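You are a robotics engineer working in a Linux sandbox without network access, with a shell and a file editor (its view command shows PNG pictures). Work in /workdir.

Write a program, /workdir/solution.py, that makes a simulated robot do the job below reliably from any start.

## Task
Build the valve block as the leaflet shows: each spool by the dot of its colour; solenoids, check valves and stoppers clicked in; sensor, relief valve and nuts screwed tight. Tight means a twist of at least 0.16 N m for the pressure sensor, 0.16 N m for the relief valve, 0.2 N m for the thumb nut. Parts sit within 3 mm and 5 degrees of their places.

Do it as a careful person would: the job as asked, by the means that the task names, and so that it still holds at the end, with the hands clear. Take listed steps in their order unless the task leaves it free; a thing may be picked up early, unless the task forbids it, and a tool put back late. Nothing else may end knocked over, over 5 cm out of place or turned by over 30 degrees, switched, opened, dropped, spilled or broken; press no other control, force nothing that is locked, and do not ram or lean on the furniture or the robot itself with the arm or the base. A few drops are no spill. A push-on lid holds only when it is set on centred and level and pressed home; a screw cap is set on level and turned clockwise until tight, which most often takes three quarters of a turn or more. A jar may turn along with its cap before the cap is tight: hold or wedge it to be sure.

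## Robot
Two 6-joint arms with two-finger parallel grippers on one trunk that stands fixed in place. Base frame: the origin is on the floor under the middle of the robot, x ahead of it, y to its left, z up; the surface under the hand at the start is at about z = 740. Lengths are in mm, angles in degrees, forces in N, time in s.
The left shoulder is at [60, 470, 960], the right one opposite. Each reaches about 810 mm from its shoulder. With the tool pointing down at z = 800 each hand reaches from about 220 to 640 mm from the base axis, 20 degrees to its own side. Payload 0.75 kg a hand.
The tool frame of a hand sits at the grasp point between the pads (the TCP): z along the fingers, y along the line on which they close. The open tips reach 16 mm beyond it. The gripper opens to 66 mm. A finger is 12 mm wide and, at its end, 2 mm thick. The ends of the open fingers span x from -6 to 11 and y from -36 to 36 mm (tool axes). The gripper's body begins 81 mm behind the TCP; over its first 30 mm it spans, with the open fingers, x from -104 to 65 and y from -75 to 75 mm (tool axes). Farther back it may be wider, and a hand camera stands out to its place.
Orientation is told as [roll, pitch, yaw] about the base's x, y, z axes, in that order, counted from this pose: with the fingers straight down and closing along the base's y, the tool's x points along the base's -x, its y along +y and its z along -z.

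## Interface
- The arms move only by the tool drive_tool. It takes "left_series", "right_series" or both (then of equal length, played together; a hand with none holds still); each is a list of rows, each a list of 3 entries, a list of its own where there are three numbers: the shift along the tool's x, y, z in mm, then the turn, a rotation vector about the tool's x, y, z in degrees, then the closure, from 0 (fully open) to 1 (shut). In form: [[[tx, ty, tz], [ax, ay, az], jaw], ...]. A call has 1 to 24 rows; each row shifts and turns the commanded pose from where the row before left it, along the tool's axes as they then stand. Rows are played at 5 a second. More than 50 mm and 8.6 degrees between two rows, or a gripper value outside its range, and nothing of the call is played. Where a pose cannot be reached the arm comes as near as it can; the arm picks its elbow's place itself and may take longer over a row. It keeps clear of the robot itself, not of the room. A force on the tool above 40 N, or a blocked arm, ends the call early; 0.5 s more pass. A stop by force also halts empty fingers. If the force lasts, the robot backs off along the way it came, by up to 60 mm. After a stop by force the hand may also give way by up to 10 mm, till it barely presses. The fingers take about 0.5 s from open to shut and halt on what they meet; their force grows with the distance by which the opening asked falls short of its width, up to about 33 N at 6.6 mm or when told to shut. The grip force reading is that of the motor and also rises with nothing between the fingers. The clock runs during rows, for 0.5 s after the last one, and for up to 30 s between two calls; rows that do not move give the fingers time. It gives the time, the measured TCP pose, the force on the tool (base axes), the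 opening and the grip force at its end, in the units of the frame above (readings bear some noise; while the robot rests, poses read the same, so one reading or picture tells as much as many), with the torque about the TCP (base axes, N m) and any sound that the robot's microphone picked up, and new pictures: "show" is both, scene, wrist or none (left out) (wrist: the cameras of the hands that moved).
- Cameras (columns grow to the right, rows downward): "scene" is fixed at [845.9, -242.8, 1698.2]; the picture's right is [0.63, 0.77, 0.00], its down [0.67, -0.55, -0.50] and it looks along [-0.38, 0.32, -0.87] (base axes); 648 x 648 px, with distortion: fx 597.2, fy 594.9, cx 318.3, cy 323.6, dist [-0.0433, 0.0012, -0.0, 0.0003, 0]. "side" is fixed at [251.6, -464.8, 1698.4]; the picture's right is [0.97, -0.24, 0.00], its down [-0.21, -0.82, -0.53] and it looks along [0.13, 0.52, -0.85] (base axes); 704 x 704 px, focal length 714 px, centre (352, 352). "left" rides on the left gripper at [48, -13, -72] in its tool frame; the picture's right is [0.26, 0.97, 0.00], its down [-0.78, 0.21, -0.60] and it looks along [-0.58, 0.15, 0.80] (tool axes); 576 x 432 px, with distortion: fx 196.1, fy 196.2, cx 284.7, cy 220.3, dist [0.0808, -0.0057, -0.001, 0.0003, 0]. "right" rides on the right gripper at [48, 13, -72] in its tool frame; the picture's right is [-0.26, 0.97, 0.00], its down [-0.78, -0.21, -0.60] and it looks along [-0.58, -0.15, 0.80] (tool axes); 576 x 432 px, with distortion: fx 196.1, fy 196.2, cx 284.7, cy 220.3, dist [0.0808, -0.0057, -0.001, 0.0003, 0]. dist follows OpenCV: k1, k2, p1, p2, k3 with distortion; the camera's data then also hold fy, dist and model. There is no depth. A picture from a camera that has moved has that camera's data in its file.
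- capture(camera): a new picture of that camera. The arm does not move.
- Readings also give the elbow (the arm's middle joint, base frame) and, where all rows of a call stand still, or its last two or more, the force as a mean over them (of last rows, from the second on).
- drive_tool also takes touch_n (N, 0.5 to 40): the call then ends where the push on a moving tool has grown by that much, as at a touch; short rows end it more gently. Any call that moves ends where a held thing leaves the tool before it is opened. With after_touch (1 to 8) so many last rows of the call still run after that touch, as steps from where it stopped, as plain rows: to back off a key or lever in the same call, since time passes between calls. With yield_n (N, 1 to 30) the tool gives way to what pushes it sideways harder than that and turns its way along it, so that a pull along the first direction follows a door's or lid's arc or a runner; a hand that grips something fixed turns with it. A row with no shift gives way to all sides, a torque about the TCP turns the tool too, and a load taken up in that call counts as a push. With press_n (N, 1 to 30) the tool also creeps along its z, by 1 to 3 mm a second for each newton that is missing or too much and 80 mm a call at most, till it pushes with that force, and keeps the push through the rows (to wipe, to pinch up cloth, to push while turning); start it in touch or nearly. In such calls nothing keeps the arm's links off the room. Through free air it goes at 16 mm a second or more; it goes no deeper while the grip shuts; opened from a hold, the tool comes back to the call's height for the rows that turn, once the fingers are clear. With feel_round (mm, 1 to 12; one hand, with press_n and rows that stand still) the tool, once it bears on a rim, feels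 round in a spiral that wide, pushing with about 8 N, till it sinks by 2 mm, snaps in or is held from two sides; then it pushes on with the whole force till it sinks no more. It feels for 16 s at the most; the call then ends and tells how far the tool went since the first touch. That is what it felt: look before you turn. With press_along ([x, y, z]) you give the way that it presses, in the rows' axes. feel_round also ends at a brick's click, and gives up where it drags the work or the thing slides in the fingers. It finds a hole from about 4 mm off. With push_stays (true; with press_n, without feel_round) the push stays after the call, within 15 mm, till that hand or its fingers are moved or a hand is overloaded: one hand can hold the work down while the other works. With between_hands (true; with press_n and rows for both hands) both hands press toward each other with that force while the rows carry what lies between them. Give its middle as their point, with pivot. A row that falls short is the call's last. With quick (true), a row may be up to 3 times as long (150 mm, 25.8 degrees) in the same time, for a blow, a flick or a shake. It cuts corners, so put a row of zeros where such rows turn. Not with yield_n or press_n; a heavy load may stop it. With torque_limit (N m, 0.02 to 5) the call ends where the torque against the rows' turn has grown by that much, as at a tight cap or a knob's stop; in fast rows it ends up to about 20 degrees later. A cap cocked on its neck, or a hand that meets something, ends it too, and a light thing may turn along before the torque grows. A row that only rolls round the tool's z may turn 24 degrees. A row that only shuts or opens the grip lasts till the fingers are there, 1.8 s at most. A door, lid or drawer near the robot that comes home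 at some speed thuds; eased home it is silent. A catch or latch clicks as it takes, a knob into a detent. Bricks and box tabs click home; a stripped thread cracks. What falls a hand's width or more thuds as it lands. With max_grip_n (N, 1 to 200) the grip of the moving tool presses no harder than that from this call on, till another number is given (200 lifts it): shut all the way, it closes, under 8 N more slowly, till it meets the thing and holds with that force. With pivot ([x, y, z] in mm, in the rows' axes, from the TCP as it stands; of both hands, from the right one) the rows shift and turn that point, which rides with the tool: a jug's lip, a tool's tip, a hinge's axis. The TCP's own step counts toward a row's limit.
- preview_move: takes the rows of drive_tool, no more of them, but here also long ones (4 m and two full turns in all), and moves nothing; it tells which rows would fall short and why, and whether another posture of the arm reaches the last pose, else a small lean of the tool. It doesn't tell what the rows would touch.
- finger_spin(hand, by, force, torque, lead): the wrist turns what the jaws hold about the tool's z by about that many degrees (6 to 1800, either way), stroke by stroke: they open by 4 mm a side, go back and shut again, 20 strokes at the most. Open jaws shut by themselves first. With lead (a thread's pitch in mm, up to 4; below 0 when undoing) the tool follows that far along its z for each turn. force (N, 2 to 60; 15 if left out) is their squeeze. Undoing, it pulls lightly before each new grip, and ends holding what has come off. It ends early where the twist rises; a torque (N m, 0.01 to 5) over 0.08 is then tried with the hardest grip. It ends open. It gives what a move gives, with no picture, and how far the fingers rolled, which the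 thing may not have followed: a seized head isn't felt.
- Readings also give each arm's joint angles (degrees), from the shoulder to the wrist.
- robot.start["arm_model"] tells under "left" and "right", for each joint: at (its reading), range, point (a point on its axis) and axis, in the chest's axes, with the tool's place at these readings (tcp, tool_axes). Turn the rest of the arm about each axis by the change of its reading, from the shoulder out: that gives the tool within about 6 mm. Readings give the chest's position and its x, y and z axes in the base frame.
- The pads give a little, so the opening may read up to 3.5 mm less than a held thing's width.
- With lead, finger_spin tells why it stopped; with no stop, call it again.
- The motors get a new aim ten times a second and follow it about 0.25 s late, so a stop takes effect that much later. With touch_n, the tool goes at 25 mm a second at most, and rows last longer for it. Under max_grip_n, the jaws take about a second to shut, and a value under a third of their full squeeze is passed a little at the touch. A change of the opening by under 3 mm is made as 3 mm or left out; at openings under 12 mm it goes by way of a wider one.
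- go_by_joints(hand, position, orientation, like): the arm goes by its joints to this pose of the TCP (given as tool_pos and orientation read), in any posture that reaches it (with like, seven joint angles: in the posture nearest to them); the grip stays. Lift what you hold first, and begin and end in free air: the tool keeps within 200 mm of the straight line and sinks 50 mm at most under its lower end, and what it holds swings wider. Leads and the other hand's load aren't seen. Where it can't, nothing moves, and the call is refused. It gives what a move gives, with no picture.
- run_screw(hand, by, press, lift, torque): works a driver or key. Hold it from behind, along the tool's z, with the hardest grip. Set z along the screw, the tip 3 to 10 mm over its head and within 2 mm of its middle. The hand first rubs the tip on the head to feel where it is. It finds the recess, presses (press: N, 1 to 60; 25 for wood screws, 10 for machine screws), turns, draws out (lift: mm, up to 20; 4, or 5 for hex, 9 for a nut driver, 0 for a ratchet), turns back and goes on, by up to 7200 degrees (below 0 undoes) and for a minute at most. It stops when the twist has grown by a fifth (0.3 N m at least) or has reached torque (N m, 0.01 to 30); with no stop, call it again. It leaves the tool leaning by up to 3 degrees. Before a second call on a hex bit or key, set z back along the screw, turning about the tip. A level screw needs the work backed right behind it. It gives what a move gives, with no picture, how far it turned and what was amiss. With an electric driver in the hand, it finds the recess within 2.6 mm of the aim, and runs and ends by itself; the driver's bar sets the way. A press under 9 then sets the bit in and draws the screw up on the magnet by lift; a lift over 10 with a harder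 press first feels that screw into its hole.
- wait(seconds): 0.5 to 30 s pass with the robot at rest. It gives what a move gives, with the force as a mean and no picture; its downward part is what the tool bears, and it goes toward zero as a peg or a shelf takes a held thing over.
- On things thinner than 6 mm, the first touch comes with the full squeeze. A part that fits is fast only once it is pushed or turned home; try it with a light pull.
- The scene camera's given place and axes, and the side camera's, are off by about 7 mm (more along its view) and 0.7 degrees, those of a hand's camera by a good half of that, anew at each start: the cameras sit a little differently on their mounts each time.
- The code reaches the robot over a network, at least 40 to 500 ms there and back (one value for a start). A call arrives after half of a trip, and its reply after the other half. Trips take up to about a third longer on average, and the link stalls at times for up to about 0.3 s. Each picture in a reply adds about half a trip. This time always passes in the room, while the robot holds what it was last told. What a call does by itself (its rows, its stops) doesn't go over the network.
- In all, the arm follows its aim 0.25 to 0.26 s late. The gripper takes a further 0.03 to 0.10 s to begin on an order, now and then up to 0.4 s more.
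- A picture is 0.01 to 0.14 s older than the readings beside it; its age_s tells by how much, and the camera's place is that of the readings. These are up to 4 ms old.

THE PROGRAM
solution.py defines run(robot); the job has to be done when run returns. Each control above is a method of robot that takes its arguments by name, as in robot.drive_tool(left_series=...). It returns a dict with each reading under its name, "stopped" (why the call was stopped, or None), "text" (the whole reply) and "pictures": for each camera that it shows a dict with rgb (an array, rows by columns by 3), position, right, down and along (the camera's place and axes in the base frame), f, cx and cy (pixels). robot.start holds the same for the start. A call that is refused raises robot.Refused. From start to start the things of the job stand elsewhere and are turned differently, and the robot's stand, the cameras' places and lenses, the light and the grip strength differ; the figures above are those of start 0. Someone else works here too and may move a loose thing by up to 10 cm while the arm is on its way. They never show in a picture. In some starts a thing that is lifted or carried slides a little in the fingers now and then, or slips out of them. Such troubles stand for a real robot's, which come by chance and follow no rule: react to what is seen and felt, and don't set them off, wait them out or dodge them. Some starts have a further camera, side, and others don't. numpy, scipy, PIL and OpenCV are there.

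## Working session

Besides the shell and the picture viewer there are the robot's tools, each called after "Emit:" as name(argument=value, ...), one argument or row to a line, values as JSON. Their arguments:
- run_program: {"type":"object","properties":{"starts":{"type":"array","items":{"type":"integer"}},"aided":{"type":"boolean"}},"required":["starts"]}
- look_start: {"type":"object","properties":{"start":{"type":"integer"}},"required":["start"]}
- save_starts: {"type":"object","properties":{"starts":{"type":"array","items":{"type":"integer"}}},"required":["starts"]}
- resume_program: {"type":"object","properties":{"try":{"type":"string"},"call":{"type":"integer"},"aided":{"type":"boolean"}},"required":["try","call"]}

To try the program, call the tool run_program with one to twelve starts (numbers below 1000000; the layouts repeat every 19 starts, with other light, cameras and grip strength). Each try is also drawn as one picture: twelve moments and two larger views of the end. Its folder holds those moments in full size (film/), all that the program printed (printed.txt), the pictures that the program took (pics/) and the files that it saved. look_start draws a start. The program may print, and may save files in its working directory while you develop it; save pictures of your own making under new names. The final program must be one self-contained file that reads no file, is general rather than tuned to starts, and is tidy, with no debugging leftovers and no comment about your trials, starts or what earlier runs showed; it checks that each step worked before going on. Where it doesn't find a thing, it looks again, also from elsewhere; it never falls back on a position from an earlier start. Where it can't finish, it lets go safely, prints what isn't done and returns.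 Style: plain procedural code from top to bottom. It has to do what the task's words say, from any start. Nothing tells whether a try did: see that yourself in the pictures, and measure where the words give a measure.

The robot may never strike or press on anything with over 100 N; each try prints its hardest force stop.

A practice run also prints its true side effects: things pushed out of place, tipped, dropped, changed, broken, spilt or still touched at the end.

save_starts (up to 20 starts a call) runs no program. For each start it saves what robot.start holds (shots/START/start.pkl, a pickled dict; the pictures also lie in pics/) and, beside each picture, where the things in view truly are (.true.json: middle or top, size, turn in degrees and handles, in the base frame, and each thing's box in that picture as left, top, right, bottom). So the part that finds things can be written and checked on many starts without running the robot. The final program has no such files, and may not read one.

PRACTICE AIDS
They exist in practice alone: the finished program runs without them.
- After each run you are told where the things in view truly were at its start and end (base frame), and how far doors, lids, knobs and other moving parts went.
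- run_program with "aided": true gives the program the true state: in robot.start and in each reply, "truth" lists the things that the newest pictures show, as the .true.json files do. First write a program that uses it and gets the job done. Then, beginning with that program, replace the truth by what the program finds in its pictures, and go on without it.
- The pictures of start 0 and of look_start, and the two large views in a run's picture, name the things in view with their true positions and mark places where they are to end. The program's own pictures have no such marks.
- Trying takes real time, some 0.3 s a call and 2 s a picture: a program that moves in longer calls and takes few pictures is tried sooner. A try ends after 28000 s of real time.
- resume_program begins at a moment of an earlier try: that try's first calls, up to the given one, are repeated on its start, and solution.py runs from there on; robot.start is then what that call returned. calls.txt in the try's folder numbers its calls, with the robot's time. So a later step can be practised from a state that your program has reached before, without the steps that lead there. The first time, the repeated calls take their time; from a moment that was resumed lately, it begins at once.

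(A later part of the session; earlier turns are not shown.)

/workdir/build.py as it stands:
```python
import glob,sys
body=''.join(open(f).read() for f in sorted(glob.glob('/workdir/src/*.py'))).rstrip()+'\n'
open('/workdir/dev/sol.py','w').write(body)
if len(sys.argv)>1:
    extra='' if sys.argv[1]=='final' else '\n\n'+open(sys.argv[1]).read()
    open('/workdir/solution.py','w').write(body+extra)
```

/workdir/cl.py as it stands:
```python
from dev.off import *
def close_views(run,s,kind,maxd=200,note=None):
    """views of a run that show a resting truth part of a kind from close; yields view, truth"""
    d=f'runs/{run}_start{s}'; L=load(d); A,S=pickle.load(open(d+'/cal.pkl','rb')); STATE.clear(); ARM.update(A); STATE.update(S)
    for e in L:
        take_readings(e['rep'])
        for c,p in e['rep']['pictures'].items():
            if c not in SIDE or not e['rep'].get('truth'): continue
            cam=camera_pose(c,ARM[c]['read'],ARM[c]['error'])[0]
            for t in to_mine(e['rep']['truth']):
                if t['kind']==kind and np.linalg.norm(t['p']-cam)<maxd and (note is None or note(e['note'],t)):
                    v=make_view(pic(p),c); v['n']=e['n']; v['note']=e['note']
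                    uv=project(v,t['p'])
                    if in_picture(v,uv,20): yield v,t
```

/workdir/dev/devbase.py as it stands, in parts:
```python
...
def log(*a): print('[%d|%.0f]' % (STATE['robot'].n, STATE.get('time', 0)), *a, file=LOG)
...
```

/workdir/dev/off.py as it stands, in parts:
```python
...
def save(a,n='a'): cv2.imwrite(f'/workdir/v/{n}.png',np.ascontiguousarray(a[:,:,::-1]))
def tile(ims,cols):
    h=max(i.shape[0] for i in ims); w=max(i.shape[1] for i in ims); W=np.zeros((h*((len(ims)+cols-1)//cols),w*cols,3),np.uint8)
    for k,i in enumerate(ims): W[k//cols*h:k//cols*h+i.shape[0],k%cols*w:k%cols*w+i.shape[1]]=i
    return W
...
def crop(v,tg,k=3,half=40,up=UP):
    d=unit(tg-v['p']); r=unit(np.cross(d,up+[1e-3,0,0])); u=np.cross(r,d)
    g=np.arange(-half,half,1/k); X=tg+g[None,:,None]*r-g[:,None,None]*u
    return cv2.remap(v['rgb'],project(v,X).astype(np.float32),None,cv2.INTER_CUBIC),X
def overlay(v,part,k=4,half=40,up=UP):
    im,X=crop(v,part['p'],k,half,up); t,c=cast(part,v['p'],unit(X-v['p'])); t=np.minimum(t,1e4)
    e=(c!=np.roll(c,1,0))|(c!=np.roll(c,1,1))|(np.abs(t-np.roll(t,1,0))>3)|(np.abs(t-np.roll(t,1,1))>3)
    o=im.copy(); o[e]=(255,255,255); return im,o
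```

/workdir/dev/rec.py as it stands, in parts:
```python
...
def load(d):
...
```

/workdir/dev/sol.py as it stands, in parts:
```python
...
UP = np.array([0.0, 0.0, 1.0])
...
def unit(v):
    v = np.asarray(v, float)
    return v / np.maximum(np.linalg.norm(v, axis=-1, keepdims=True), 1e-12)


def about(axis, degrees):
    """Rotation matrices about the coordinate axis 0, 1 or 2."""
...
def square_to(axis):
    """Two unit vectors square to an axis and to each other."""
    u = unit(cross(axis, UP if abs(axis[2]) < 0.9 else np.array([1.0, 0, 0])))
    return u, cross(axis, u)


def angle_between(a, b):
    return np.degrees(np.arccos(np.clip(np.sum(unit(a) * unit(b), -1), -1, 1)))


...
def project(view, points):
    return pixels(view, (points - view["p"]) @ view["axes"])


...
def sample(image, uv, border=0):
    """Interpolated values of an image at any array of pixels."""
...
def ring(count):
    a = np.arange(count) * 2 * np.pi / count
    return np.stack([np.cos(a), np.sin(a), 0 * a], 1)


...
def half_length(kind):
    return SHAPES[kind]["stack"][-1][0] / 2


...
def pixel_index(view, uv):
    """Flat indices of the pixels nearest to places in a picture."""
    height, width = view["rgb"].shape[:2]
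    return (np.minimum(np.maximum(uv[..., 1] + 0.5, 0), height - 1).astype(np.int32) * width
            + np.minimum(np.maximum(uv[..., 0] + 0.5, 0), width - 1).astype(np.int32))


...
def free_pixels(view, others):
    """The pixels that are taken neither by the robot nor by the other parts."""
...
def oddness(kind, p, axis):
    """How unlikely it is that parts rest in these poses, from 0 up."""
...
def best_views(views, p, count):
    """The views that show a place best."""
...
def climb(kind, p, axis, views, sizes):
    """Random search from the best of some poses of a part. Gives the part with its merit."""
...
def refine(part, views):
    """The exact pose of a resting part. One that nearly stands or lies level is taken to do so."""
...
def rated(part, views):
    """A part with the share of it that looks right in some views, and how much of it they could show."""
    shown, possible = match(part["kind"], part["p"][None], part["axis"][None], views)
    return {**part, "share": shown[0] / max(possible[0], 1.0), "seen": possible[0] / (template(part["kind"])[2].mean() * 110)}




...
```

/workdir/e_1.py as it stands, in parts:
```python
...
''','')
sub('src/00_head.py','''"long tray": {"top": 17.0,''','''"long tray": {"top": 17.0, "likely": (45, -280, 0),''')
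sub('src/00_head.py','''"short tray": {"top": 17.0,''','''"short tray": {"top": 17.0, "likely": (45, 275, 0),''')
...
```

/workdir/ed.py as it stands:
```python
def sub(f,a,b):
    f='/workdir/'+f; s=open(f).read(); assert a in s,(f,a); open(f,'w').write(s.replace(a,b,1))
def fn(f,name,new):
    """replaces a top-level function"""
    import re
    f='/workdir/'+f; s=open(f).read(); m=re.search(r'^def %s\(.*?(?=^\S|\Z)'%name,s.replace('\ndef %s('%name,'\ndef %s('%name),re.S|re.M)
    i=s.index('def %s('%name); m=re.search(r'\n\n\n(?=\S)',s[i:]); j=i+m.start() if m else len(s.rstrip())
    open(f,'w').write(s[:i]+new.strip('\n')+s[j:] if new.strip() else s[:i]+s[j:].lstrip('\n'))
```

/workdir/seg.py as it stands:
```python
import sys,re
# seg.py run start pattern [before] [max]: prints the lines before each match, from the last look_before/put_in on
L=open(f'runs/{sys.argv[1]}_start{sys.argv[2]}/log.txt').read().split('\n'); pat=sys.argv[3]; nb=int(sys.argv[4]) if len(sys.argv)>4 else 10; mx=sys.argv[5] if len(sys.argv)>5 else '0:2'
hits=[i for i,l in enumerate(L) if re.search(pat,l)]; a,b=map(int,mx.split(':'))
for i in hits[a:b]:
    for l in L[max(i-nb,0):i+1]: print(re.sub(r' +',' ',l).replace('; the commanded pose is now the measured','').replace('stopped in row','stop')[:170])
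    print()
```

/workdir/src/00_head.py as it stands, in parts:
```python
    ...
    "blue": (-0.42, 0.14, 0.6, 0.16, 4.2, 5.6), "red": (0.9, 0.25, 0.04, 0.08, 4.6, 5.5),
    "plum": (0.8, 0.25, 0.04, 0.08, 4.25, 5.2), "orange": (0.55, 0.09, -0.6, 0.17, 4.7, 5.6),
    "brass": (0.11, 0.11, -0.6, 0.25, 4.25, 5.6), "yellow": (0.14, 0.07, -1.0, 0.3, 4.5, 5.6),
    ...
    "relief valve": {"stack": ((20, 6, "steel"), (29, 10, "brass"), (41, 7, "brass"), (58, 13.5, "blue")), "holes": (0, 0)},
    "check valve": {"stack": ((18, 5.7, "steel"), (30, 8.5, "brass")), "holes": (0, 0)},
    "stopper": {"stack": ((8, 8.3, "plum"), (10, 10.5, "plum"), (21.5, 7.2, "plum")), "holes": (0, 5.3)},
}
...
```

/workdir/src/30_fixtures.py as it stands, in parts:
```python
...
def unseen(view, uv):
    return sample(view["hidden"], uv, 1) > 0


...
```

```bash
cd /workdir && cat src/30_fixtures.py | sed -n 1,250p
```

```text
# ---------------------------------------------------------------- pictures

def make_view(picture, camera):
    """A picture with its camera's data, placed by the present calibration."""
    u, _, v = np.linalg.svd(np.array([picture["right"], picture["down"], picture["along"]], float).T)
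    view = {"camera": camera, "rgb": np.ascontiguousarray(picture["rgb"]),
            "f": np.array([picture["f"], picture.get("fy", picture["f"])], float),
            "centre": np.array([picture["cx"], picture["cy"]], float),
            "dist": np.array(picture.get("dist", np.zeros(5)), float),
            "told": (np.array(picture["position"], float), u @ v),
            "read": {hand: arm["read"].copy() for hand, arm in ARM.items()},
            "width": {hand: arm["width"] for hand, arm in ARM.items()}}
    place_view(view)
    return view


def place_view(view):
    camera = view["camera"]
    if camera in SIDE:
        view["p"], view["axes"] = camera_pose(camera, view["read"][camera], ARM[camera]["error"])
    else:
        error = STATE["camera error"][camera]
        view["p"], view["axes"] = view["told"][0] + error[:3], turn(error[3:]) @ view["told"][1]
    view["hidden"] = hidden_pixels(view)
    view.pop("evidence", None)


def outline(view, points, widen=0):
    """A mask of the pixels that the convex body round some points covers."""
    mask = np.zeros(view["rgb"].shape[:2], np.uint8)
    c = (points - view["p"]) @ view["axes"]
    uv = pixels(view, c[c[:, 2] > 0.3 * np.linalg.norm(c, axis=1)])
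    if len(uv) > 2:
        hull = cv2.convexHull(uv.round().astype(np.int32))
        cv2.fillConvexPoly(mask, hull, 1)
        if widen:
            cv2.polylines(mask, [hull], True, 1, 2 * widen)
    return mask


def hidden_pixels(view):
    """The pixels that show the robot itself."""
    hidden = 0
    for hand, arm in ARM.items():
        elbow, wrist, p, axes = arm_points(hand, view["read"][hand] + arm["error"][:6])
        for finger in finger_points(view["width"][hand]):
            hidden = hidden | outline(view, p + finger[finger[:, 2] > -65] @ axes.T, 3 if arm["calibrated"] else 14)
        if hand != view["camera"]:
            hidden = hidden | outline(view, p + body_points(hand) @ axes.T, 3)
            ball = np.vstack([ring(8), UP, -UP]) * 50
            for ends in ((STATE["shoulder"][hand], elbow), (elbow, wrist)):
                hidden = hidden | outline(view, np.vstack([end + ball for end in ends]))
    return hidden


def unseen(view, uv):
    return sample(view["hidden"], uv, 1) > 0


# ---------------------------------------------------------------- fixtures and calibration

def mark_points(name, count, scale=1.0, extra=0.0):
    marks = FIXTURES[name]["marks"]
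    return (marks * [1, 1, 0])[:, None] + ring(count)[None] * (marks[:, 2] * scale + extra)[:, None, None]


def log_green(view):
    return np.log(cv2.GaussianBlur(view["rgb"][..., 1].astype(np.float32), (0, 0), 0.7) + 10)


def find_fixture(view, name, likely=None):
    """Looks over the whole bench for a fixture's pattern of marks, most of all near a likely place. Gives the match and its pose."""
    step, z = 2.0, TABLE_Z + FIXTURES[name]["top"]
    xs, ys = np.arange(150, 900, step), np.arange(-800, 800, step)
    grid = np.stack(np.meshgrid(xs, ys, [z], indexing="ij"), -1)[:, :, 0]
    uv = project(view, grid)
    flat = sample(log_green(view), uv)
    pale = sample(cv2.GaussianBlur(view["rgb"].min(2), (0, 0), 0.7), uv).astype(np.float32)
    pale = np.clip(pale / np.percentile(np.append(pale[pale > 0], 1), 97), 0, 0.8)
    contrast = {}
    for radius in np.unique(FIXTURES[name]["marks"][:, 2].round()):
        around = np.zeros((21, 21), np.uint8)
        around[tuple((10 + ring(12)[:, :2].T * (radius + 4) / step).round().astype(int))] = 1
        inside = cv2.GaussianBlur(flat, (0, 0), radius / step / 3)
        level = np.clip(cv2.erode(flat, around) - inside, 0, 0.35) * cv2.erode(pale, around) ** 2
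        contrast[radius] = cv2.dilate(level, np.ones((3, 3))) / (0.35 * 0.64)
    best = (-1.0, None)
    favour = 1.0 if likely is None else np.where(np.linalg.norm(grid[..., :2] - likely[:2], axis=-1) < 25, 1.0, 0.4)
    corners = np.array([[1, 1], [1, -1], [-1, 1], [-1, -1]]) * (np.array(FIXTURES[name]["half"]) - 6)
    for yaw in np.arange(-30, 31, 2.0):
        total, face = 0, 0
        for mark in FIXTURES[name]["marks"]:
            shift = np.round(about(2, yaw)[:2, :2] @ mark[:2] / step).astype(int)
            total = total + np.roll(contrast[mark[2].round()], -shift, (0, 1))
        for corner in corners:
            face = face + np.roll(pale, -np.round(about(2, yaw)[:2, :2] @ corner / step).astype(int), (0, 1)) / 3.2
        total = cv2.GaussianBlur(total * face ** 2, (0, 0), 0.8) * favour / len(FIXTURES[name]["marks"])
        at = np.unravel_index(total.argmax(), total.shape)
        if total[at] > best[0]:
            best = (float(total[at]), np.append(grid[at], yaw))
    return best


def catch_fixture(view, name, degrees):
    """Turns and shifts a view's camera until the fixture's marks fall on dark spots of the picture."""
    image, marks = log_green(view), len(FIXTURES[name]["marks"])
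    points = np.concatenate([mark_points(name, 4, 0.5), mark_points(name, 8, 1.0, 3.0)], 1)
    c = (on_fixture(name, points).reshape(-1, 3) - view["p"]) @ view["axes"]

    def score(x):
        uv = pixels(view, (c - x[:, None, 3:]) @ turn(x[:, :3])).reshape(len(x), marks, 12, 2)
        value, out = sample(image, uv), unseen(view, uv).any(2)
        step = np.sort(value[..., 4:], 2)[..., :4].mean(2) - value[..., :4].mean(2)
        return (np.clip(step, -0.1, 0.4) * ~out).sum(1)

    pans, rolls = np.arange(-degrees, degrees + 0.1, 1.0), np.arange(-2, 3) * degrees / 3.5
    x = np.stack(np.meshgrid(pans, pans, rolls, [0], [0], [0]), -1).reshape(-1, 6)
    x = x[np.argsort(-score(x))[:12]]
    random = np.random.default_rng(0)
    distance = np.linalg.norm(c, axis=1).mean()
    for size in (1.0, 1.0, 0.7, 0.7, 0.5, 0.5, 0.3, 0.2):
        jump = random.normal(size=(len(x), 30, 6)) * [0.6, 0.6, 1.2, 5, 5, 5] * size
        jump[..., :2] += np.degrees(jump[..., [4, 3]] * [1, -1] / distance)
        jump[:, 0] = 0
        tried = x[:, None] + jump
        scores = score(tried.reshape(-1, 6)).reshape(len(x), -1)
        x = tried[np.arange(len(x)), scores.argmax(1)]
    x = x[scores.max(1).argmax()]
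    return view["p"] + view["axes"] @ x[3:], view["axes"] @ turn(x[:3])


def mark_edges(view, name, reach):
    """Points on the rims of a fixture's marks, each with the edge found near it and the rim's normal there."""
    points = on_fixture(name, mark_points(name, 24))
    uv = project(view, points)
    along = np.roll(uv, -1, 1) - np.roll(uv, 1, 1)
    normal = unit(along[..., ::-1] * [1, -1])
    normal *= np.sign(((uv - uv.mean(1, keepdims=True)) * normal).sum(-1, keepdims=True))
    offsets = np.arange(-reach - 1, reach + 1.01, 0.25)
    line = uv[:, :, None] + normal[:, :, None] * offsets[:, None]
    green = sample(view["rgb"][..., 1].astype(np.float32), line)
    slope = ndimage.gaussian_filter1d(green, 2.5, axis=2, order=1)[..., 4:-4]
    k = slope.argmax(2)
    inner = np.clip(k, 1, slope.shape[2] - 2)
    a, b, c = (np.take_along_axis(slope, (inner + d)[..., None], 2)[..., 0] for d in (-1, 0, 1))
    offset = offsets[inner + 4] + 0.125 * (a - c) / np.minimum(a - 2 * b + c, -1e-6)
    outer = green[..., -3:].mean(2)
    good = ((k == inner) & (b > 0.012 * outer) & ~unseen(view, line).any(2)
            & (np.linalg.norm(along, axis=2).min(1, keepdims=True) > 0.7))
    if good.any():
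        good &= outer > 0.55 * np.percentile(outer[good], 75)
    return points[good], (uv + normal * offset[..., None])[good], normal[good], np.nonzero(good)[0]


def fit_fixture(view, name, start, spread, reaches):
    """The camera pose that puts a fixture's marks on their edges in the picture, with its certainty."""
    trial = dict(view)
    trial["p"], trial["axes"] = start
    prior, x = np.diag(1 / np.repeat(spread, 3) ** 2), np.zeros(6)
    for reach in reaches:
        points, found, normal, mark = mark_edges(trial, name, reach)
        if len(points) < 30:
            return None
        for _ in range(3):
            tried = x + np.vstack([np.zeros(6), np.eye(6) * 0.01])
            c = (points - start[0] - tried[:, None, :3]) @ (turn(tried[:, 3:]) @ start[1])
            miss = ((pixels(view, c) - found) * normal).sum(2)
            slope = (miss[1:] - miss[0]).T / 0.01
            weight = 1 / (1 + (miss[0] / (0.25 * reach)) ** 2)
            information = slope.T @ (slope * weight[:, None])
            x = x - np.linalg.solve(information + prior, slope.T @ (weight * miss[0]) + prior @ x)
        trial["p"], trial["axes"] = start[0] + x[:3], turn(x[3:]) @ start[1]
    hits = np.bincount(mark[np.abs(miss[0]) < 0.6], minlength=len(FIXTURES[name]["marks"]))
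    return {"p": trial["p"], "axes": trial["axes"], "information": information, "marks": int((hits >= 13).sum()),
            "points": int(hits.sum())}


def sight(view, name, degrees):
    """Measures a view against a fixture and keeps that for the calibration. Tells whether it worked."""
    if degrees > 2:
        fit = fit_fixture(view, name, catch_fixture(view, name, degrees), (30.0, 8.0), (4, 3, 2, 2))
    else:
        fit = fit_fixture(view, name, (view["p"], view["axes"]), (4.0, 1.5), (4, 3, 2, 2))
    if fit is None or fit["marks"] < (7 if name == "block" else 4):
        return False
    pose, frame = STATE["fixture"][name], about(2, STATE["fixture"][name][3])
    scatter = np.linalg.inv(fit["information"] + np.eye(6) * 1e-4) * 1.5 + np.diag(np.repeat([0.25, 0.06], 3) ** 2)
    STATE["sightings"].append({"camera": view["camera"], "read": view["read"].get(view["camera"]), "told": view["told"], "fixture": name,
                               "p": frame.T @ (fit["p"] - pose[:3]), "axes": frame.T @ fit["axes"],
                               "weight": np.linalg.cholesky(np.linalg.inv(scatter)).T})
    return True


def calibrate():
    """Fits the arms' joint and camera errors and the fixtures' places to all sightings."""
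    cameras, names = list(STATE["camera error"]), list(STATE["fixture"])
    x = np.concatenate([ARM[hand]["error"] for hand in SIDE] + [STATE["camera error"][c] for c in cameras]
                       + [STATE["fixture"][n] for n in names])
    first = 24 + 6 * len(cameras)
    spread = np.concatenate([[1.5, 1.0, 1.0, 4, 3, 4, 5, 5, 5, 0.4, 0.4, 0.4]] * 2
                            + [[8, 8, 10, 0.7, 0.7, 0.7]] * len(cameras) + [[200, 200, 1.0, 20]] * len(names))
    expected = np.append(np.zeros(first), x[first:])
    expected[first + 2::4] = [TABLE_Z + FIXTURES[n]["top"] for n in names]

    def misses(x):
        out = []
        for seen in STATE["sightings"]:
            if seen["camera"] in SIDE:
                at = 12 * list(SIDE).index(seen["camera"])
                p, axes = camera_pose(seen["camera"], seen["read"], x[:, at:at + 12])
            else:
                at = 24 + 6 * cameras.index(seen["camera"])
                p, axes = seen["told"][0] + x[:, at:at + 3], turn(x[:, at + 3:at + 6]) @ seen["told"][1]
            pose = x[:, first + 4 * names.index(seen["fixture"]):][:, :4]
            frame = about(2, pose[:, 3])
            miss = np.hstack([p - pose[:, :3] - apply(frame, seen["p"]), turn_vector(axes @ back(frame @ seen["axes"]))])
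            out.append(miss @ seen["weight"].T)
        return np.stack(out, 1)

    for scale in (1e3, 30, 10, 5, 4, 4):
        miss = misses(x + np.vstack([np.zeros(len(x)), np.eye(len(x)) * 0.01]))
        slope = (miss[1:] - miss[0]).reshape(len(x), -1).T / 0.01
        weight = np.repeat(1 / (1 + (miss[0] ** 2).sum(1) / scale ** 2), 6)
        information = slope.T @ (slope * weight[:, None]) + np.diag(spread ** -2.0)
        x = x - np.linalg.solve(information, slope.T @ (weight * miss[0].ravel()) + (x - expected) / spread ** 2)
    for k, hand in enumerate(SIDE):
        ARM[hand]["error"] = x[12 * k:12 * k + 12].copy()
    for k, camera in enumerate(cameras):
        STATE["camera error"][camera] = x[24 + 6 * k:30 + 6 * k].copy()
    for k, name in enumerate(names):
        STATE["fixture"][name] = x[first + 4 * k:first + 4 * k + 4].copy()
    return np.linalg.norm(miss[0], axis=1)


def begin(robot):
    start = robot.start
    STATE.clear()
    STATE.update({"robot": robot, "fixture": {}, "sightings": [], "gain": {}, "lens": {}, "loose": [], "fitted": [], "click": -1.0,
                  "counts": dict(COUNTS), "last seen": {}, "looks": [], "failed": {}, "searches": 0,
                  "random": np.random.default_rng(0),
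                  "camera error": {camera: np.zeros(6) for camera in start["pictures"] if camera not in SIDE},
                  "shoulder": {hand: np.array([0.0, 0.0, start["chest position"][2]]) + start["arm_model"][hand]["point"][1]
                               for hand in SIDE}})
    for hand in SIDE:
        ARM[hand] = {"error": np.zeros(12), "jaw": 0.0, "held": None, "calibrated": False, "friction": FRICTION.copy(), "trim": np.zeros(6)}
    take_readings(start)
    for arm in ARM.values():
        arm.update(order=arm["read"].copy(), aim=arm["read"].copy(), way=np.zeros(6))
```

```bash
cd /workdir && cat > t37.py <<'E'
from cl import *
import sys
kind=sys.argv[1]; half=int(sys.argv[2])
ims=[]
for s in (0,13,6,2,12,16):
    for v,t in close_views('021',s,kind,150,lambda n,t: not n.get('held') and t['p'][2]<770):
        if t['tilt']==90:
            ax=about(2,t['yaw']+90)@np.array([1.,0,0])
            best=None
            for sg in (1,-1):
                free_pixels(v,[]); r=rated(dict(kind=kind,p=t['p'],axis=ax*sg),[v])
                if best is None or r['share']>best['share']: best=r
            ims.append((abs(angle_between(v['p']-t['p'],ax)-90)+np.linalg.norm(v['p']-t['p'])/5,s,v,best))
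ims.sort(key=lambda a:a[0]); out=[]
for a,tl,v,p in ims[:8]:
    print(round(a),tl,v['n'],np.linalg.norm(v['p']-p['p']).round(),p['p'],p['share']); out+=overlay(v,p,6,half,p['axis'])
save(tile(out,4))
E
python3 build.py >/dev/null; python3 t37.py "check valve" 22
```

```text
28 2 497 137.0 [ 369.67 -247.94  747.5 ] -0.4912500000000001
30 13 676 148.0 [ 331.01 -313.33  747.38] 0.5143116883116884
30 13 562 149.0 [ 448.99 -632.08  748.38] 0.5354025974025974
31 13 609 136.0 [ 263.79 -505.9   747.38] -0.535922077922078
32 12 545 130.0 [369.86 -58.18 748.54] -0.5528287841191065
32 6 198 124.0 [ 414.01 -219.42  747.96] -0.5032061068702293
32 13 648 148.0 [ 329.   -314.31  748.38] 0.4250649350649351
33 13 621 149.0 [ 299.39 -727.13  748.38] 0.5356883116883118
```

View /workdir/v/a.png

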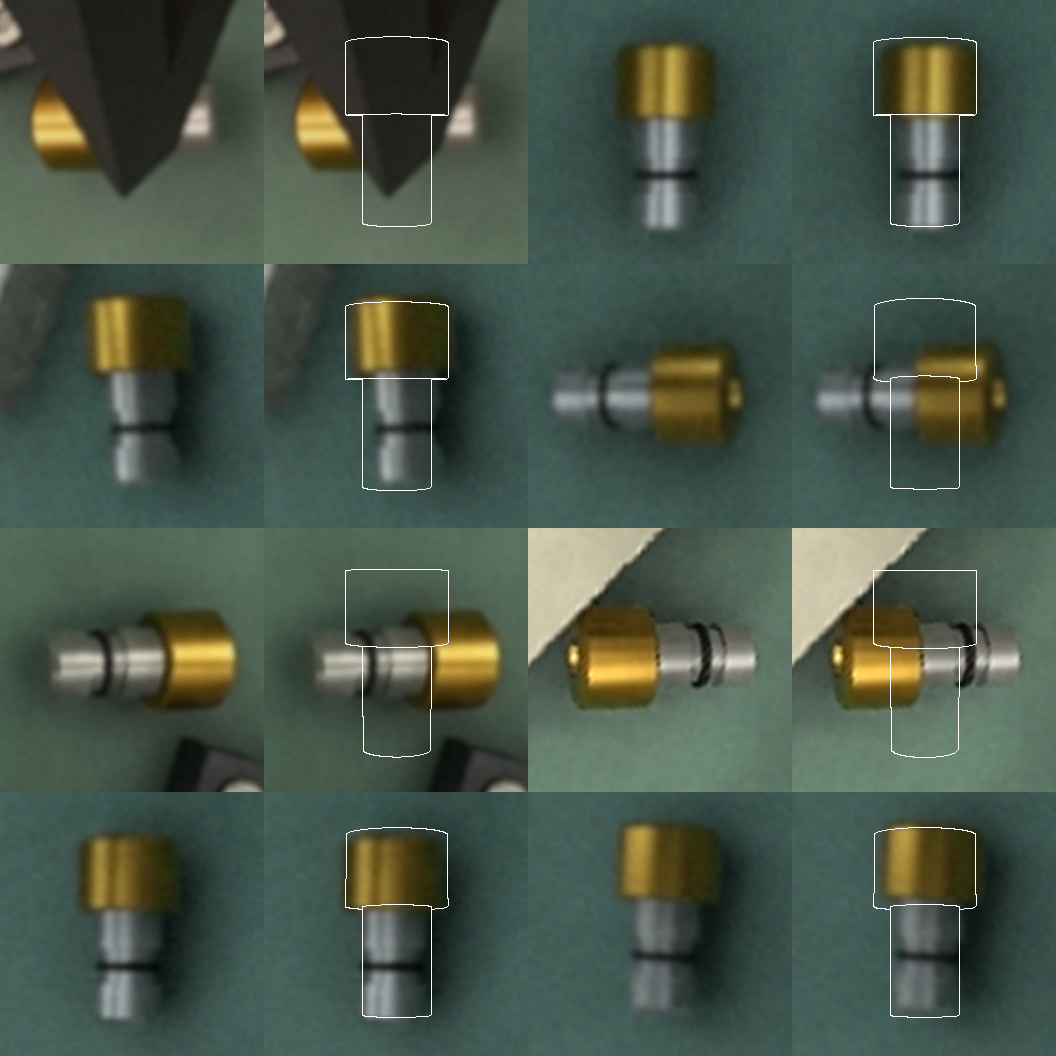

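```bash
cd /workdir && python3 - <<'E'
from ed import *
sub('src/00_head.py','((18, 5.7, "steel"), (30, 8.5, "brass"))','((18, 5.2, "steel"), (30, 8.3, "brass"))')
sub('src/00_head.py','((8, 8.3, "plum"), (10, 10.5, "plum"), (21.5, 7.2, "plum")), "holes": (0, 5.3)','((9.5, 7.8, "plum"), (11.3, 10.4, "plum"), (22, 7.5, "plum")), "holes": (0, 5.6)')
sub('src/00_head.py','"plum": (0.8, 0.25, 0.04, 0.08, 4.25, 5.2)','"plum": (0.8, 0.25, 0.04, 0.08, 3.7, 5.2)')
E
python3 build.py >/dev/null; cat src/35_bench.py | sed -n 1,60p; python3 - <<'E'
import json,glob
for s in range(19):
    seen={}
    for f in glob.glob(f'/workdir/shots/{s}/pics/*.true.json'):
        for t in json.load(open(f))['things']:
            if 'stopper' in t['name'] or 'check' in t['name']: seen[(t['name'],tuple(t['centre']))]=t
    print(s,[(k[0][:5],k[1],t['tilt']) for k,t in sorted(seen.items())])
E
```

```text
# ---------------------------------------------------------------- colours and the bench

def bench_grid(step):
    block = STATE["fixture"]["block"]
    xs, ys = np.arange(block[0] - 320, block[0] + 480, step), np.arange(block[1] - 800, block[1] + 800, step)
    return np.stack(np.meshgrid(xs, ys, [TABLE_Z], indexing="ij"), -1)[:, :, 0]


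def balance_colours(views):
    """Finds each camera's colour gains from the mat round the block."""
    grid = bench_grid(12).reshape(-1, 3)
    grid = grid[(np.abs(grid[:, :2] - STATE["fixture"]["block"][:2]) < [200, 550]).all(1)]
    for camera in {view["camera"] for view in views}:
        seen = []
        for view in views:
            if view["camera"] == camera:
                uv = project(view, grid)
                seen.append(sample(view["rgb"], uv[in_picture(view, uv, 2) & ~unseen(view, uv)]) + 1.0)
        seen = np.concatenate(seen + [MAT_RGB[None]])
        green = seen[:, 1] / np.maximum(seen[:, 0], 0.9 * seen[:, 2]) * (seen[:, 1] > 50)
        STATE["gain"][camera] = MAT_RGB / np.median(seen[green >= np.percentile(green, 95) - 0.07], 0)


def likelihoods(view):
    """Log likelihood of each pixel under each colour."""
    if "colour table" not in STATE:
        red, blue, level = np.meshgrid(np.arange(80) * 0.03 - 0.9, np.arange(90) * 0.03 - 1.6, np.arange(32) * 0.1 + 2.5,
                                       indexing="ij")
        STATE["colour table"] = np.array([
            10 * (-np.log(su * sw * (high - low)) - 4 * np.log(1 + (((red - u) / su) ** 2 + ((blue - w) / sw) ** 2) / 6)
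                  - 3 * np.log(1 + ((level - np.clip(level, low, high)) / 0.2) ** 2)).ravel()
            for u, su, w, sw, low, high in COLOURS.values()]).round().astype(np.int16)
    smooth = cv2.GaussianBlur(view["rgb"].astype(np.float32), (0, 0), 0.6)
    r, g, b = cv2.split(cv2.log(smooth * STATE["gain"][view["camera"]].astype(np.float32) + 10))
    code = ((np.clip((r - g + 0.915) / 0.03, 0, 79).astype(np.int32) * 90 + np.clip((b - g + 1.615) / 0.03, 0, 89).astype(np.int32)) * 32
            + np.clip((np.maximum(np.maximum(r, g), b) - 2.45) / 0.1, 0, 31).astype(np.int32))
    return STATE["colour table"].take(code, 1)


def box_points(pose, half):
    edge = np.linspace(-1, 1, 7)
    rim = np.array([(x, y, 0) for x in edge for y in edge if max(abs(x), abs(y)) == 1]) * np.append(half, 0)
    top = pose[:3] + rim @ about(2, pose[3]).T
    return np.vstack([top, top * [1, 1, 0] + UP * TABLE_Z])


def leaflet_points(pose, local):
    return np.append(pose[..., :2], pose[..., :1] * 0 + TABLE_Z, -1)[..., None, :] + local @ back(about(2, pose[..., 2]))


def evidence(view):
    """For each colour, how much more a pixel looks like it than like the bare scene there: -100 to 100."""
    if "evidence" not in view:
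        like = likelihoods(view)
        coarse = np.stack(np.meshgrid(*(np.arange(0, size, 4.0) + 1.5 for size in like.shape[:0:-1])), -1)
        spot = on_level(view, coarse, TABLE_Z)[..., :2]
        low, high = STATE["bench"]
        bench = cv2.resize(((spot > low) & (spot < high)).all(-1).astype(np.uint8), like.shape[:0:-1], interpolation=0)
        if "leaflet" in STATE:
            corners = np.array([(x, y * LEAFLET_HALF, z) for y in np.linspace(-1, 1, 7)
0 [('check', (357.0, -234.0, 748.0), 90), ('check', (363.0, -65.0, 748.0), 90), ('port ', (344.0, -133.0, 751.0), 0), ('port ', (542.0, 52.0, 751.0), 0)]
1 [('check', (354.0, -219.0, 748.0), 90), ('check', (413.0, -194.0, 748.0), 90), ('port ', (654.0, -91.0, 751.0), 0), ('port ', (685.0, -328.0, 751.0), 0)]
2 [('check', (304.0, -244.0, 748.0), 90), ('check', (371.0, -250.0, 748.0), 90), ('port ', (319.0, -362.0, 751.0), 0), ('port ', (362.0, -425.0, 751.0), 0)]
3 [('check', (375.0, -122.0, 748.0), 90), ('check', (462.0, -15.0, 748.0), 90), ('port ', (578.0, 32.0, 751.0), 0), ('port ', (634.0, 26.0, 751.0), 0)]
4 [('check', (369.0, -412.0, 748.0), 90), ('check', (374.0, -476.0, 748.0), 90), ('port ', (292.0, -391.0, 751.0), 0), ('port ', (641.0, -456.0, 751.0), 0)]
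5 [('check', (421.0, 33.0, 748.0), 90), ('check', (519.0, -50.0, 759.0), 0), ('port ', (261.0, 132.0, 751.0), 0), ('port ', (617.0, -66.0, 751.0), 0)]
6 [('check', (416.0, -214.0, 748.0), 90), ('check', (458.0, -130.0, 759.0), 0), ('port ', (338.0, -223.0, 751.0), 0), ('port ', (702.0, -274.0, 751.0), 0)]
7 [('check', (306.0, -176.0, 748.0), 90), ('check', (378.0, -304.0, 748.0), 90), ('port ', (546.0, -200.0, 755.0), 14), ('port ', (671.0, -258.0, 751.0), 0)]
8 [('check', (293.0, -189.0, 748.0), 90), ('check', (371.0, -37.0, 748.0), 90), ('port ', (347.0, -260.0, 751.0), 0), ('port ', (559.0, -215.0, 751.0), 0)]
9 [('check', (467.0, -194.0, 748.0), 90), ('check', (508.0, -228.0, 759.0), 0), ('port ', (368.0, -92.0, 751.0), 0), ('port ', (422.0, -202.0, 751.0), 0)]
10 [('check', (402.0, -356.0, 748.0), 90), ('check', (458.0, -478.0, 759.0), 0), ('port ', (343.0, -408.0, 751.0), 0), ('port ', (382.0, -532.0, 751.0), 0)]
11 [('check', (303.0, -159.0, 748.0), 90), ('check', (354.0, -107.0, 748.0), 90), ('port ', (400.0, -120.0, 751.0), 0), ('port ', (624.0, -95.0, 751.0), 0)]
12 [('check', (318.0, -125.0, 748.0), 90), ('check', (374.0, -57.0, 748.0), 90), ('port ', (264.0, -59.0, 751.0), 0), ('port ', (361.0, -278.0, 751.0), 0)]
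13 [('check', (268.0, -507.0, 748.0), 90), ('check', (286.0, -348.0, 748.0), 90), ('port ', (275.0, -443.0, 751.0), 0), ('port ', (354.0, -452.0, 751.0), 0)]
14 [('check', (416.0, -134.0, 748.0), 90), ('check', (458.0, -178.0, 759.0), 0), ('port ', (360.0, -124.0, 751.0), 0), ('port ', (520.0, -337.0, 751.0), 0)]
15 [('check', (458.0, -278.0, 759.0), 0), ('check', (608.0, -36.0, 748.0), 90), ('port ', (260.0, -235.0, 751.0), 0), ('port ', (455.0, -150.0, 752.0), 11)]
16 [('check', (293.0, -253.0, 748.0), 90), ('check', (380.0, -294.0, 748.0), 90), ('port ', (326.0, -393.0, 751.0), 0), ('port ', (425.0, -548.0, 751.0), 0)]
17 [('check', (455.0, -250.0, 748.0), 80), ('check', (567.0, -371.0, 748.0), 90), ('port ', (303.0, -277.0, 751.0), 0), ('port ', (614.0, -352.0, 751.0), 0)]
18 [('check', (350.0, -43.0, 748.0), 90), ('check', (458.0, -178.0, 759.0), 0), ('port ', (263.0, -215.0, 751.0), 0), ('port ', (431.0, -333.0, 750.0), 107)]
```

```bash
cd /workdir && cat > t38.py <<'E'
from cl import *
import random
ims=[]
for s in (0,13,6,2,12,16):
    for v,t in close_views('021',s,'stopper',230,lambda n,t: not n.get('held') and t['p'][2]<770):
        if unseen(v,project(v,t['p']+ring(6)*8)).any(): continue
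        ims.append((t['tilt'],s,v['n'],crop(v,t['p'],4,16,UP)[0]))
random.seed(1); random.shuffle(ims)
a=[i for i in ims if i[0]>45][:32]; b=[i for i in ims if i[0]<=45][:16]
print([(i[0],i[1],i[2]) for i in sorted(a,key=lambda i:i[1:3])+b])
save(tile([i[3] for i in sorted(a,key=lambda i:i[1:3])+b],8))
E
python3 t38.py
```

```text
[(90, 0, 127), (90, 0, 765), (90, 0, 766), (90, 0, 769), (90, 0, 781), (90, 0, 782), (90, 0, 791), (90, 0, 792), (90, 0, 864), (90, 0, 865), (90, 0, 868), (0, 16, 535), (0, 6, 657), (0, 0, 891), (0, 13, 728), (0, 0, 44), (0, 13, 534), (0, 16, 213), (0, 13, 24), (0, 0, 852), (0, 6, 709), (0, 0, 625), (0, 12, 544), (0, 2, 638), (0, 0, 711), (0, 6, 711), (0, 0, 259)]
```

View /workdir/v/a.png

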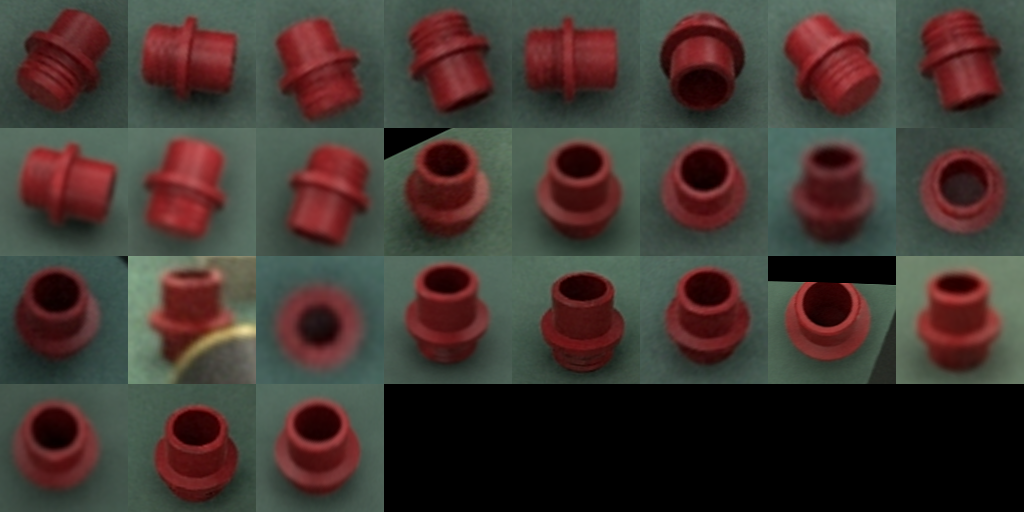

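```bash
cd /workdir && sed -n 60,117p src/35_bench.py && python3 - <<'E'
from ed import *
fn('src/55_looking.py','measure','''
def hollowness(part, views):
    """From -1 to 1: how clearly the views show a stopper's upper end dark and hollow and its lower end solid."""
    total, weights, circle = 0.0, 0.3, ring(12)[:, :2] @ np.array(square_to(part["axis"]))
    for view in views:
        facing = unit(view["p"] - part["p"]) @ part["axis"]
        end = part["p"] + part["axis"] * np.sign(facing) * half_length(part["kind"])
        uv = project(view, end + np.array([2.5 * circle, 6.5 * circle]))
        middle, rim = sample(view["rgb"], uv)[..., 0] + 10.0
        weight = np.clip(abs(facing) * 3 - 0.8, 0, 1) * view["free"].take(pixel_index(view, uv[0])).all() * view["f"][0] / np.linalg.norm(view["p"] - end)
        total += weight * np.sign(facing) * np.clip(np.log(np.percentile(rim, 70) / np.median(middle)) * 4 - 1, -1, 1)
        weights += weight
    return total / weights


def measure(part, views, others):
    """A part fitted anew to some views; a squat one is tried in all the ways in which it can rest."""
    kind, views = part["kind"], [free_pixels(view, others) for view in views]
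    axes = [part["axis"]] + ([UP, -UP] + list(ring(6)) if kind in ("nut", "stopper") else [])
    options = [climb(kind, part["p"][None], axis[None], views, (2, 1.5, 1, 0.5)) for axis in axes]
    if kind == "stopper":
        options = [refine(option, views) for option in options]
        options += [rated({**option, "axis": -option["axis"]}, views) for option in options]
        new = max(options, key=lambda option: option["share"] + 0.2 * hollowness(option, views) + 0.02 * option["axis"] @ part["axis"]
                  - 0.5 * oddness(kind, option["p"][None], option["axis"][None])[0])
    else:
        new = refine(max(options, key=lambda option: option["merit"]), views)
    if abs(new["axis"][2]) > 0.985:
        new["axis"] = UP * np.sign(new["axis"][2])
    return {**new, "views": views}
''')
E
python3 build.py >/dev/null; cat > t39.py <<'E'
from cl import *
import sys
kind=sys.argv[1]; run=sys.argv[2]; rng=np.random.default_rng(0); R=[]
for s in map(int,sys.argv[3].split(',')):
    last=None
    for v,t in close_views(run,s,kind,260,lambda n,t: not n.get('held') and t['p'][2]<775 and 'look_before' in n):
        if last is not None and last[1]['centre']==t['centre'] and 0<v['n']-last[0]['n']<=4 and angle_between(v['p']-t['p'],last[0]['p']-t['p'])>15:
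            others=[p for p in v['note']['loose']+v['note']['fitted'] if np.linalg.norm(p['p']-t['p'])>14]
            mine=[p for p in v['note']['loose'] if p['kind']==kind and np.linalg.norm(p['p']-t['p'])<14]
            if mine and len(best_views([v,last[0]],t['p'],4))==2:
                t0=time.time(); r=measure(mine[0],[last[0],v],others)
                tl=angle_between(r['axis'],UP); R.append((t['tilt'],tl-t['tilt'],r['share'],*(r['p']-t['p'])))
                if len(sys.argv)>4 or abs(tl-t['tilt'])>4: print(s,v['n'],t['tilt'],'tilt %.0f yaw %.0f sh %.2f'%(tl,np.degrees(np.arctan2(r['axis'][1],r['axis'][0])),r['share']),r['p']-t['p'],'h %.2f'%hollowness(r,r['views']) if kind=='stopper' else '','%.2fs'%(time.time()-t0))
        last=(v,t)
R=np.array(R); print(len(R),'share',np.percentile(R[:,2],[0,10,50]),'tilt err',np.percentile(np.abs(R[:,1]),[50,90,100]),'pos mean',R[:,3:].mean(0),'sd',R[:,3:].std(0))
E
python3 t39.py stopper 021 0,6,13,12,16,2 v; python3 t39.py "check valve" 021 0,6,13,12,16,2
```

```text
            corners = np.array([(x, y * LEAFLET_HALF, z) for y in np.linspace(-1, 1, 7)
                                for x, z in ((0, 0), (LEAFLET_LEAN / 2, LEAFLET_HEIGHT / 2), (LEAFLET_LEAN, LEAFLET_HEIGHT), (LEAFLET_DEPTH, 0))])
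            bench[outline(view, leaflet_points(STATE["leaflet"], corners), 4) > 0] = 0
        front = on_fixture("block", [(x, y, z) for y in (-85, -30, 30, 85) for x, z in ((-48, -15), (-48, -45), (-64, -45))])
        ground = {"tray": 1 - bench, "steel": 1 - bench, "black": 1 - bench, "red": 0 * bench, "blue": 0 * bench}
        for pose, half, colour in fixed_boxes():
            covered = outline(view, box_points(pose, half), 2)
            for name in {"tray": ("tray",), "steel": ("steel", "black", "tray"), "black": ("black",)}[colour]:
                ground[name] = ground[name] | covered
        for y in BORE_Y:
            covered = outline(view, on_fixture("block", ring(8) * 6 + [DOT_X, y, 0]), 2)
            ground["red"], ground["blue"] = ground["red"] | covered, ground["blue"] | covered
        bare = np.maximum(like[0], -40)
        for name, covered in ground.items():
            bare = np.where(covered, np.maximum(bare, like[CLASSES.index(name)]), bare)
        rival = np.maximum(like.max(0) - 25, bare)
        view["evidence"] = np.clip(3 * (like - rival), -100, 100).astype(np.int8)
        view["bench"] = bench & ~outline(view, front, 2) if view["p"][0] < front[:, 0].max() else bench
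    return view["evidence"]


def mat_pixels(view):
    """1 where a pixel looks like the mat, -1 where it doesn't, 0 where the robot hides it."""
    like = likelihoods(view)
    return np.where(view["hidden"], 0, np.sign(like[0] - like[1:].max(0))).astype(np.float32)


def find_bench(views):
    """Finds the mat's extent, the cells where it was seen bare, and the leaflet's stand."""
    grid, mats = bench_grid(6), [mat_pixels(view) for view in views]
    votes = np.array([sample(mat, project(view, grid)) * (rays(view, project(view, grid))[..., 2] < -0.35) for view, mat in zip(views, mats)])
    bare = (votes > 0.5).sum(0) > 0.3 * (votes < -0.5).sum(0)
    labels, _ = ndimage.label(ndimage.binary_opening(bare, np.ones((4, 4))))
    mat = labels == np.bincount(labels[labels > 0]).argmax()
    rows, columns = (np.nonzero(mat.sum(k) > 0.2 * mat.sum(k).max())[0] for k in (1, 0))
    STATE["bench"] = (grid[rows[0], columns[0], :2], grid[rows[-1], columns[-1], :2])

    across = np.linspace(-1, 1, 9) * (LEAFLET_HALF - 6)
    card = np.array([(h * LEAFLET_LEAN, y, h * LEAFLET_HEIGHT) for h in (0.02, 0.1, 0.5, 0.95) for y in across])
    round_it = np.array([(x, y, 0) for x in (-6, -25) for y in across]
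                        + [(x, side * (LEAFLET_HALF + y), 0) for x in (3, 20) for y in (6, 20) for side in (1, -1)])
    sign = np.append(-np.ones(len(card)), np.ones(len(round_it)))

    def score(poses):
        points = leaflet_points(poses, np.vstack([card, round_it]))
        return sum(sample(mat, project(view, points)) @ sign for view, mat in zip(views, mats))

    block = STATE["fixture"]["block"]
    poses = np.stack(np.meshgrid(block[0] + np.arange(110, 380, 22), block[1] + np.arange(-300, 301, 50), np.arange(-24, 25, 8)), -1)
    poses = poses.reshape(-1, 3)
    random = np.random.default_rng(0)
    for size in (1, 1, 0.5, 0.5, 0.25, 0.15):
        poses = poses[np.argsort(-score(poses))[:6]]
        poses = np.vstack([poses, (poses + random.normal(size=(25, 6, 3)) * [10, 25, 4] * size).reshape(-1, 3)])
    STATE["leaflet"] = poses[score(poses).argmax()]
    STATE["heights"] = height_map()

Traceback (most recent call last):
  File "/workdir/t39.py", line 15, in <module>
    R=np.array(R); print(len(R),'share',np.percentile(R[:,2],[0,10,50]),'tilt err',np.percentile(np.abs(R[:,1]),[50,90,100]),'pos mean',R[:,3:].mean(0),'sd',R[:,3:].std(0))
                                                      ~^^^^^
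IndexError: too many indices for array: array is 1-dimensional, but 2 were indexed
Traceback (most recent call last):
  File "/workdir/t39.py", line 15, in <module>
    R=np.array(R); print(len(R),'share',np.percentile(R[:,2],[0,10,50]),'tilt err',np.percentile(np.abs(R[:,1]),[50,90,100]),'pos mean',R[:,3:].mean(0),'sd',R[:,3:].std(0))
                                                      ~^^^^^
IndexError: too many indices for array: array is 1-dimensional, but 2 were indexed
```

```bash
cd /workdir && cat dev/rec.py; python3 - <<'E'
from cl import *
L=load('runs/021_start0')
for e in L[120:140]:
    if e['rep']['pictures']: print(e['n'],list(e['note']),[ (p['kind'],p['p'].round()) for p in e['note'].get('loose',[])][:2])
E
./seg.py 2>/dev/null; python3 seg.py 021 0 "take_up.*stopper" 8 0:1
```

```text
"""Development recorder: keeps each call and reply (pictures as png) in the try's folder."""
import pickle, os, time, cv2, numpy as np
class Rec:
    def __init__(s,robot):
        s.r=robot; s.Refused=robot.Refused; s.start=robot.start; s.n=0; s.note={}
        os.makedirs('my',exist_ok=True); s.f=open('log.pkl','wb'); s.put('start',{},robot.start,0)
    def put(s,name,kw,rep,dt):
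        d=dict(rep); pics={}
        for c,p in (rep.get('pictures') or {}).items():
            fn=f'my/{s.n:04d}_{c}.png'; cv2.imwrite(fn,np.ascontiguousarray(p['rgb'][:,:,::-1]),[cv2.IMWRITE_PNG_COMPRESSION,1])
            pics[c]={k:v for k,v in p.items() if k!='rgb'}; pics[c]['file']=fn
        d['pictures']=pics
        pickle.dump(dict(n=s.n,name=name,kw=kw,rep=d,dt=dt,note=s.note),s.f); s.f.flush(); s.note={}
    def __getattr__(s,name):
        def call(**kw):
            t=time.time(); rep=getattr(s.r,name)(**kw); s.n+=1; s.put(name,kw,rep,time.time()-t); return rep
        return call
def load(d):
    out=[]
    with open(d+'/log.pkl','rb') as f:
        while True:
            try: out.append(pickle.load(f))
            except EOFError: break
    for e in out:
        for p in e['rep']['pictures'].values(): p['file']=d+'/'+p['file']
    return out
def rgb(p): return cv2.imread(p['file'])[:,:,::-1].copy()
124 ['held', 'loose', 'fitted'] [('strap', array([324., 100., 761.])), ('solenoid', array([355., 259., 754.]))]
127 ['held', 'loose', 'fitted'] [('strap', array([324., 100., 761.])), ('solenoid', array([355., 259., 754.]))]
128 ['held', 'loose', 'fitted'] [('strap', array([324., 100., 761.])), ('solenoid', array([355., 259., 754.]))]
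130 ['held', 'loose', 'fitted'] [('strap', array([324., 100., 761.])), ('solenoid', array([355., 259., 754.]))]
134 ['held', 'loose', 'fitted'] [('strap', array([324., 100., 761.])), ('solenoid', array([355., 259., 754.]))]
138 ['search', 'held', 'loose', 'fitted'] [('strap', array([324., 100., 761.])), ('solenoid', array([355., 259., 754.]))]
139 ['held', 'loose', 'fitted'] [('strap', array([324., 100., 761.])), ('solenoid', array([355., 259., 754.]))]
[34|154] = look_before False 
[34|154] look_before <left stopper 548,54,751 b-15 cost 2/12 -> table 280,-32,751>
[35|161] . l 0 97.3,-42.0,11.9 m -0.0,1.9,-1.7 F -2,1,-0 T-0.03 w66.1 
[36|164] . l 14 99.3,-48.0,17.4 m -0.3,0.1,0.8 F -3,3,1 T0.00 w66.1 PIC 
[36|164] review [3] 547.9,53.9,751.2
[36|164] measure <stopper 548,54,751 t0 y0 sh0.66 sn1.03> 3 e -1.6,0.2,-0.3 t0 y-148
[36|164] measure <solenoid 604,100,754 t90 y-82 sh0.65 sn0.92> 3 e -2.8,-1.2,-0.1 t90 y-82
[36|164] = look_before True 
[36|164] take_up <left stopper 548,54,751 b-15 cost 2/12 -> table 280,-32,751>
```

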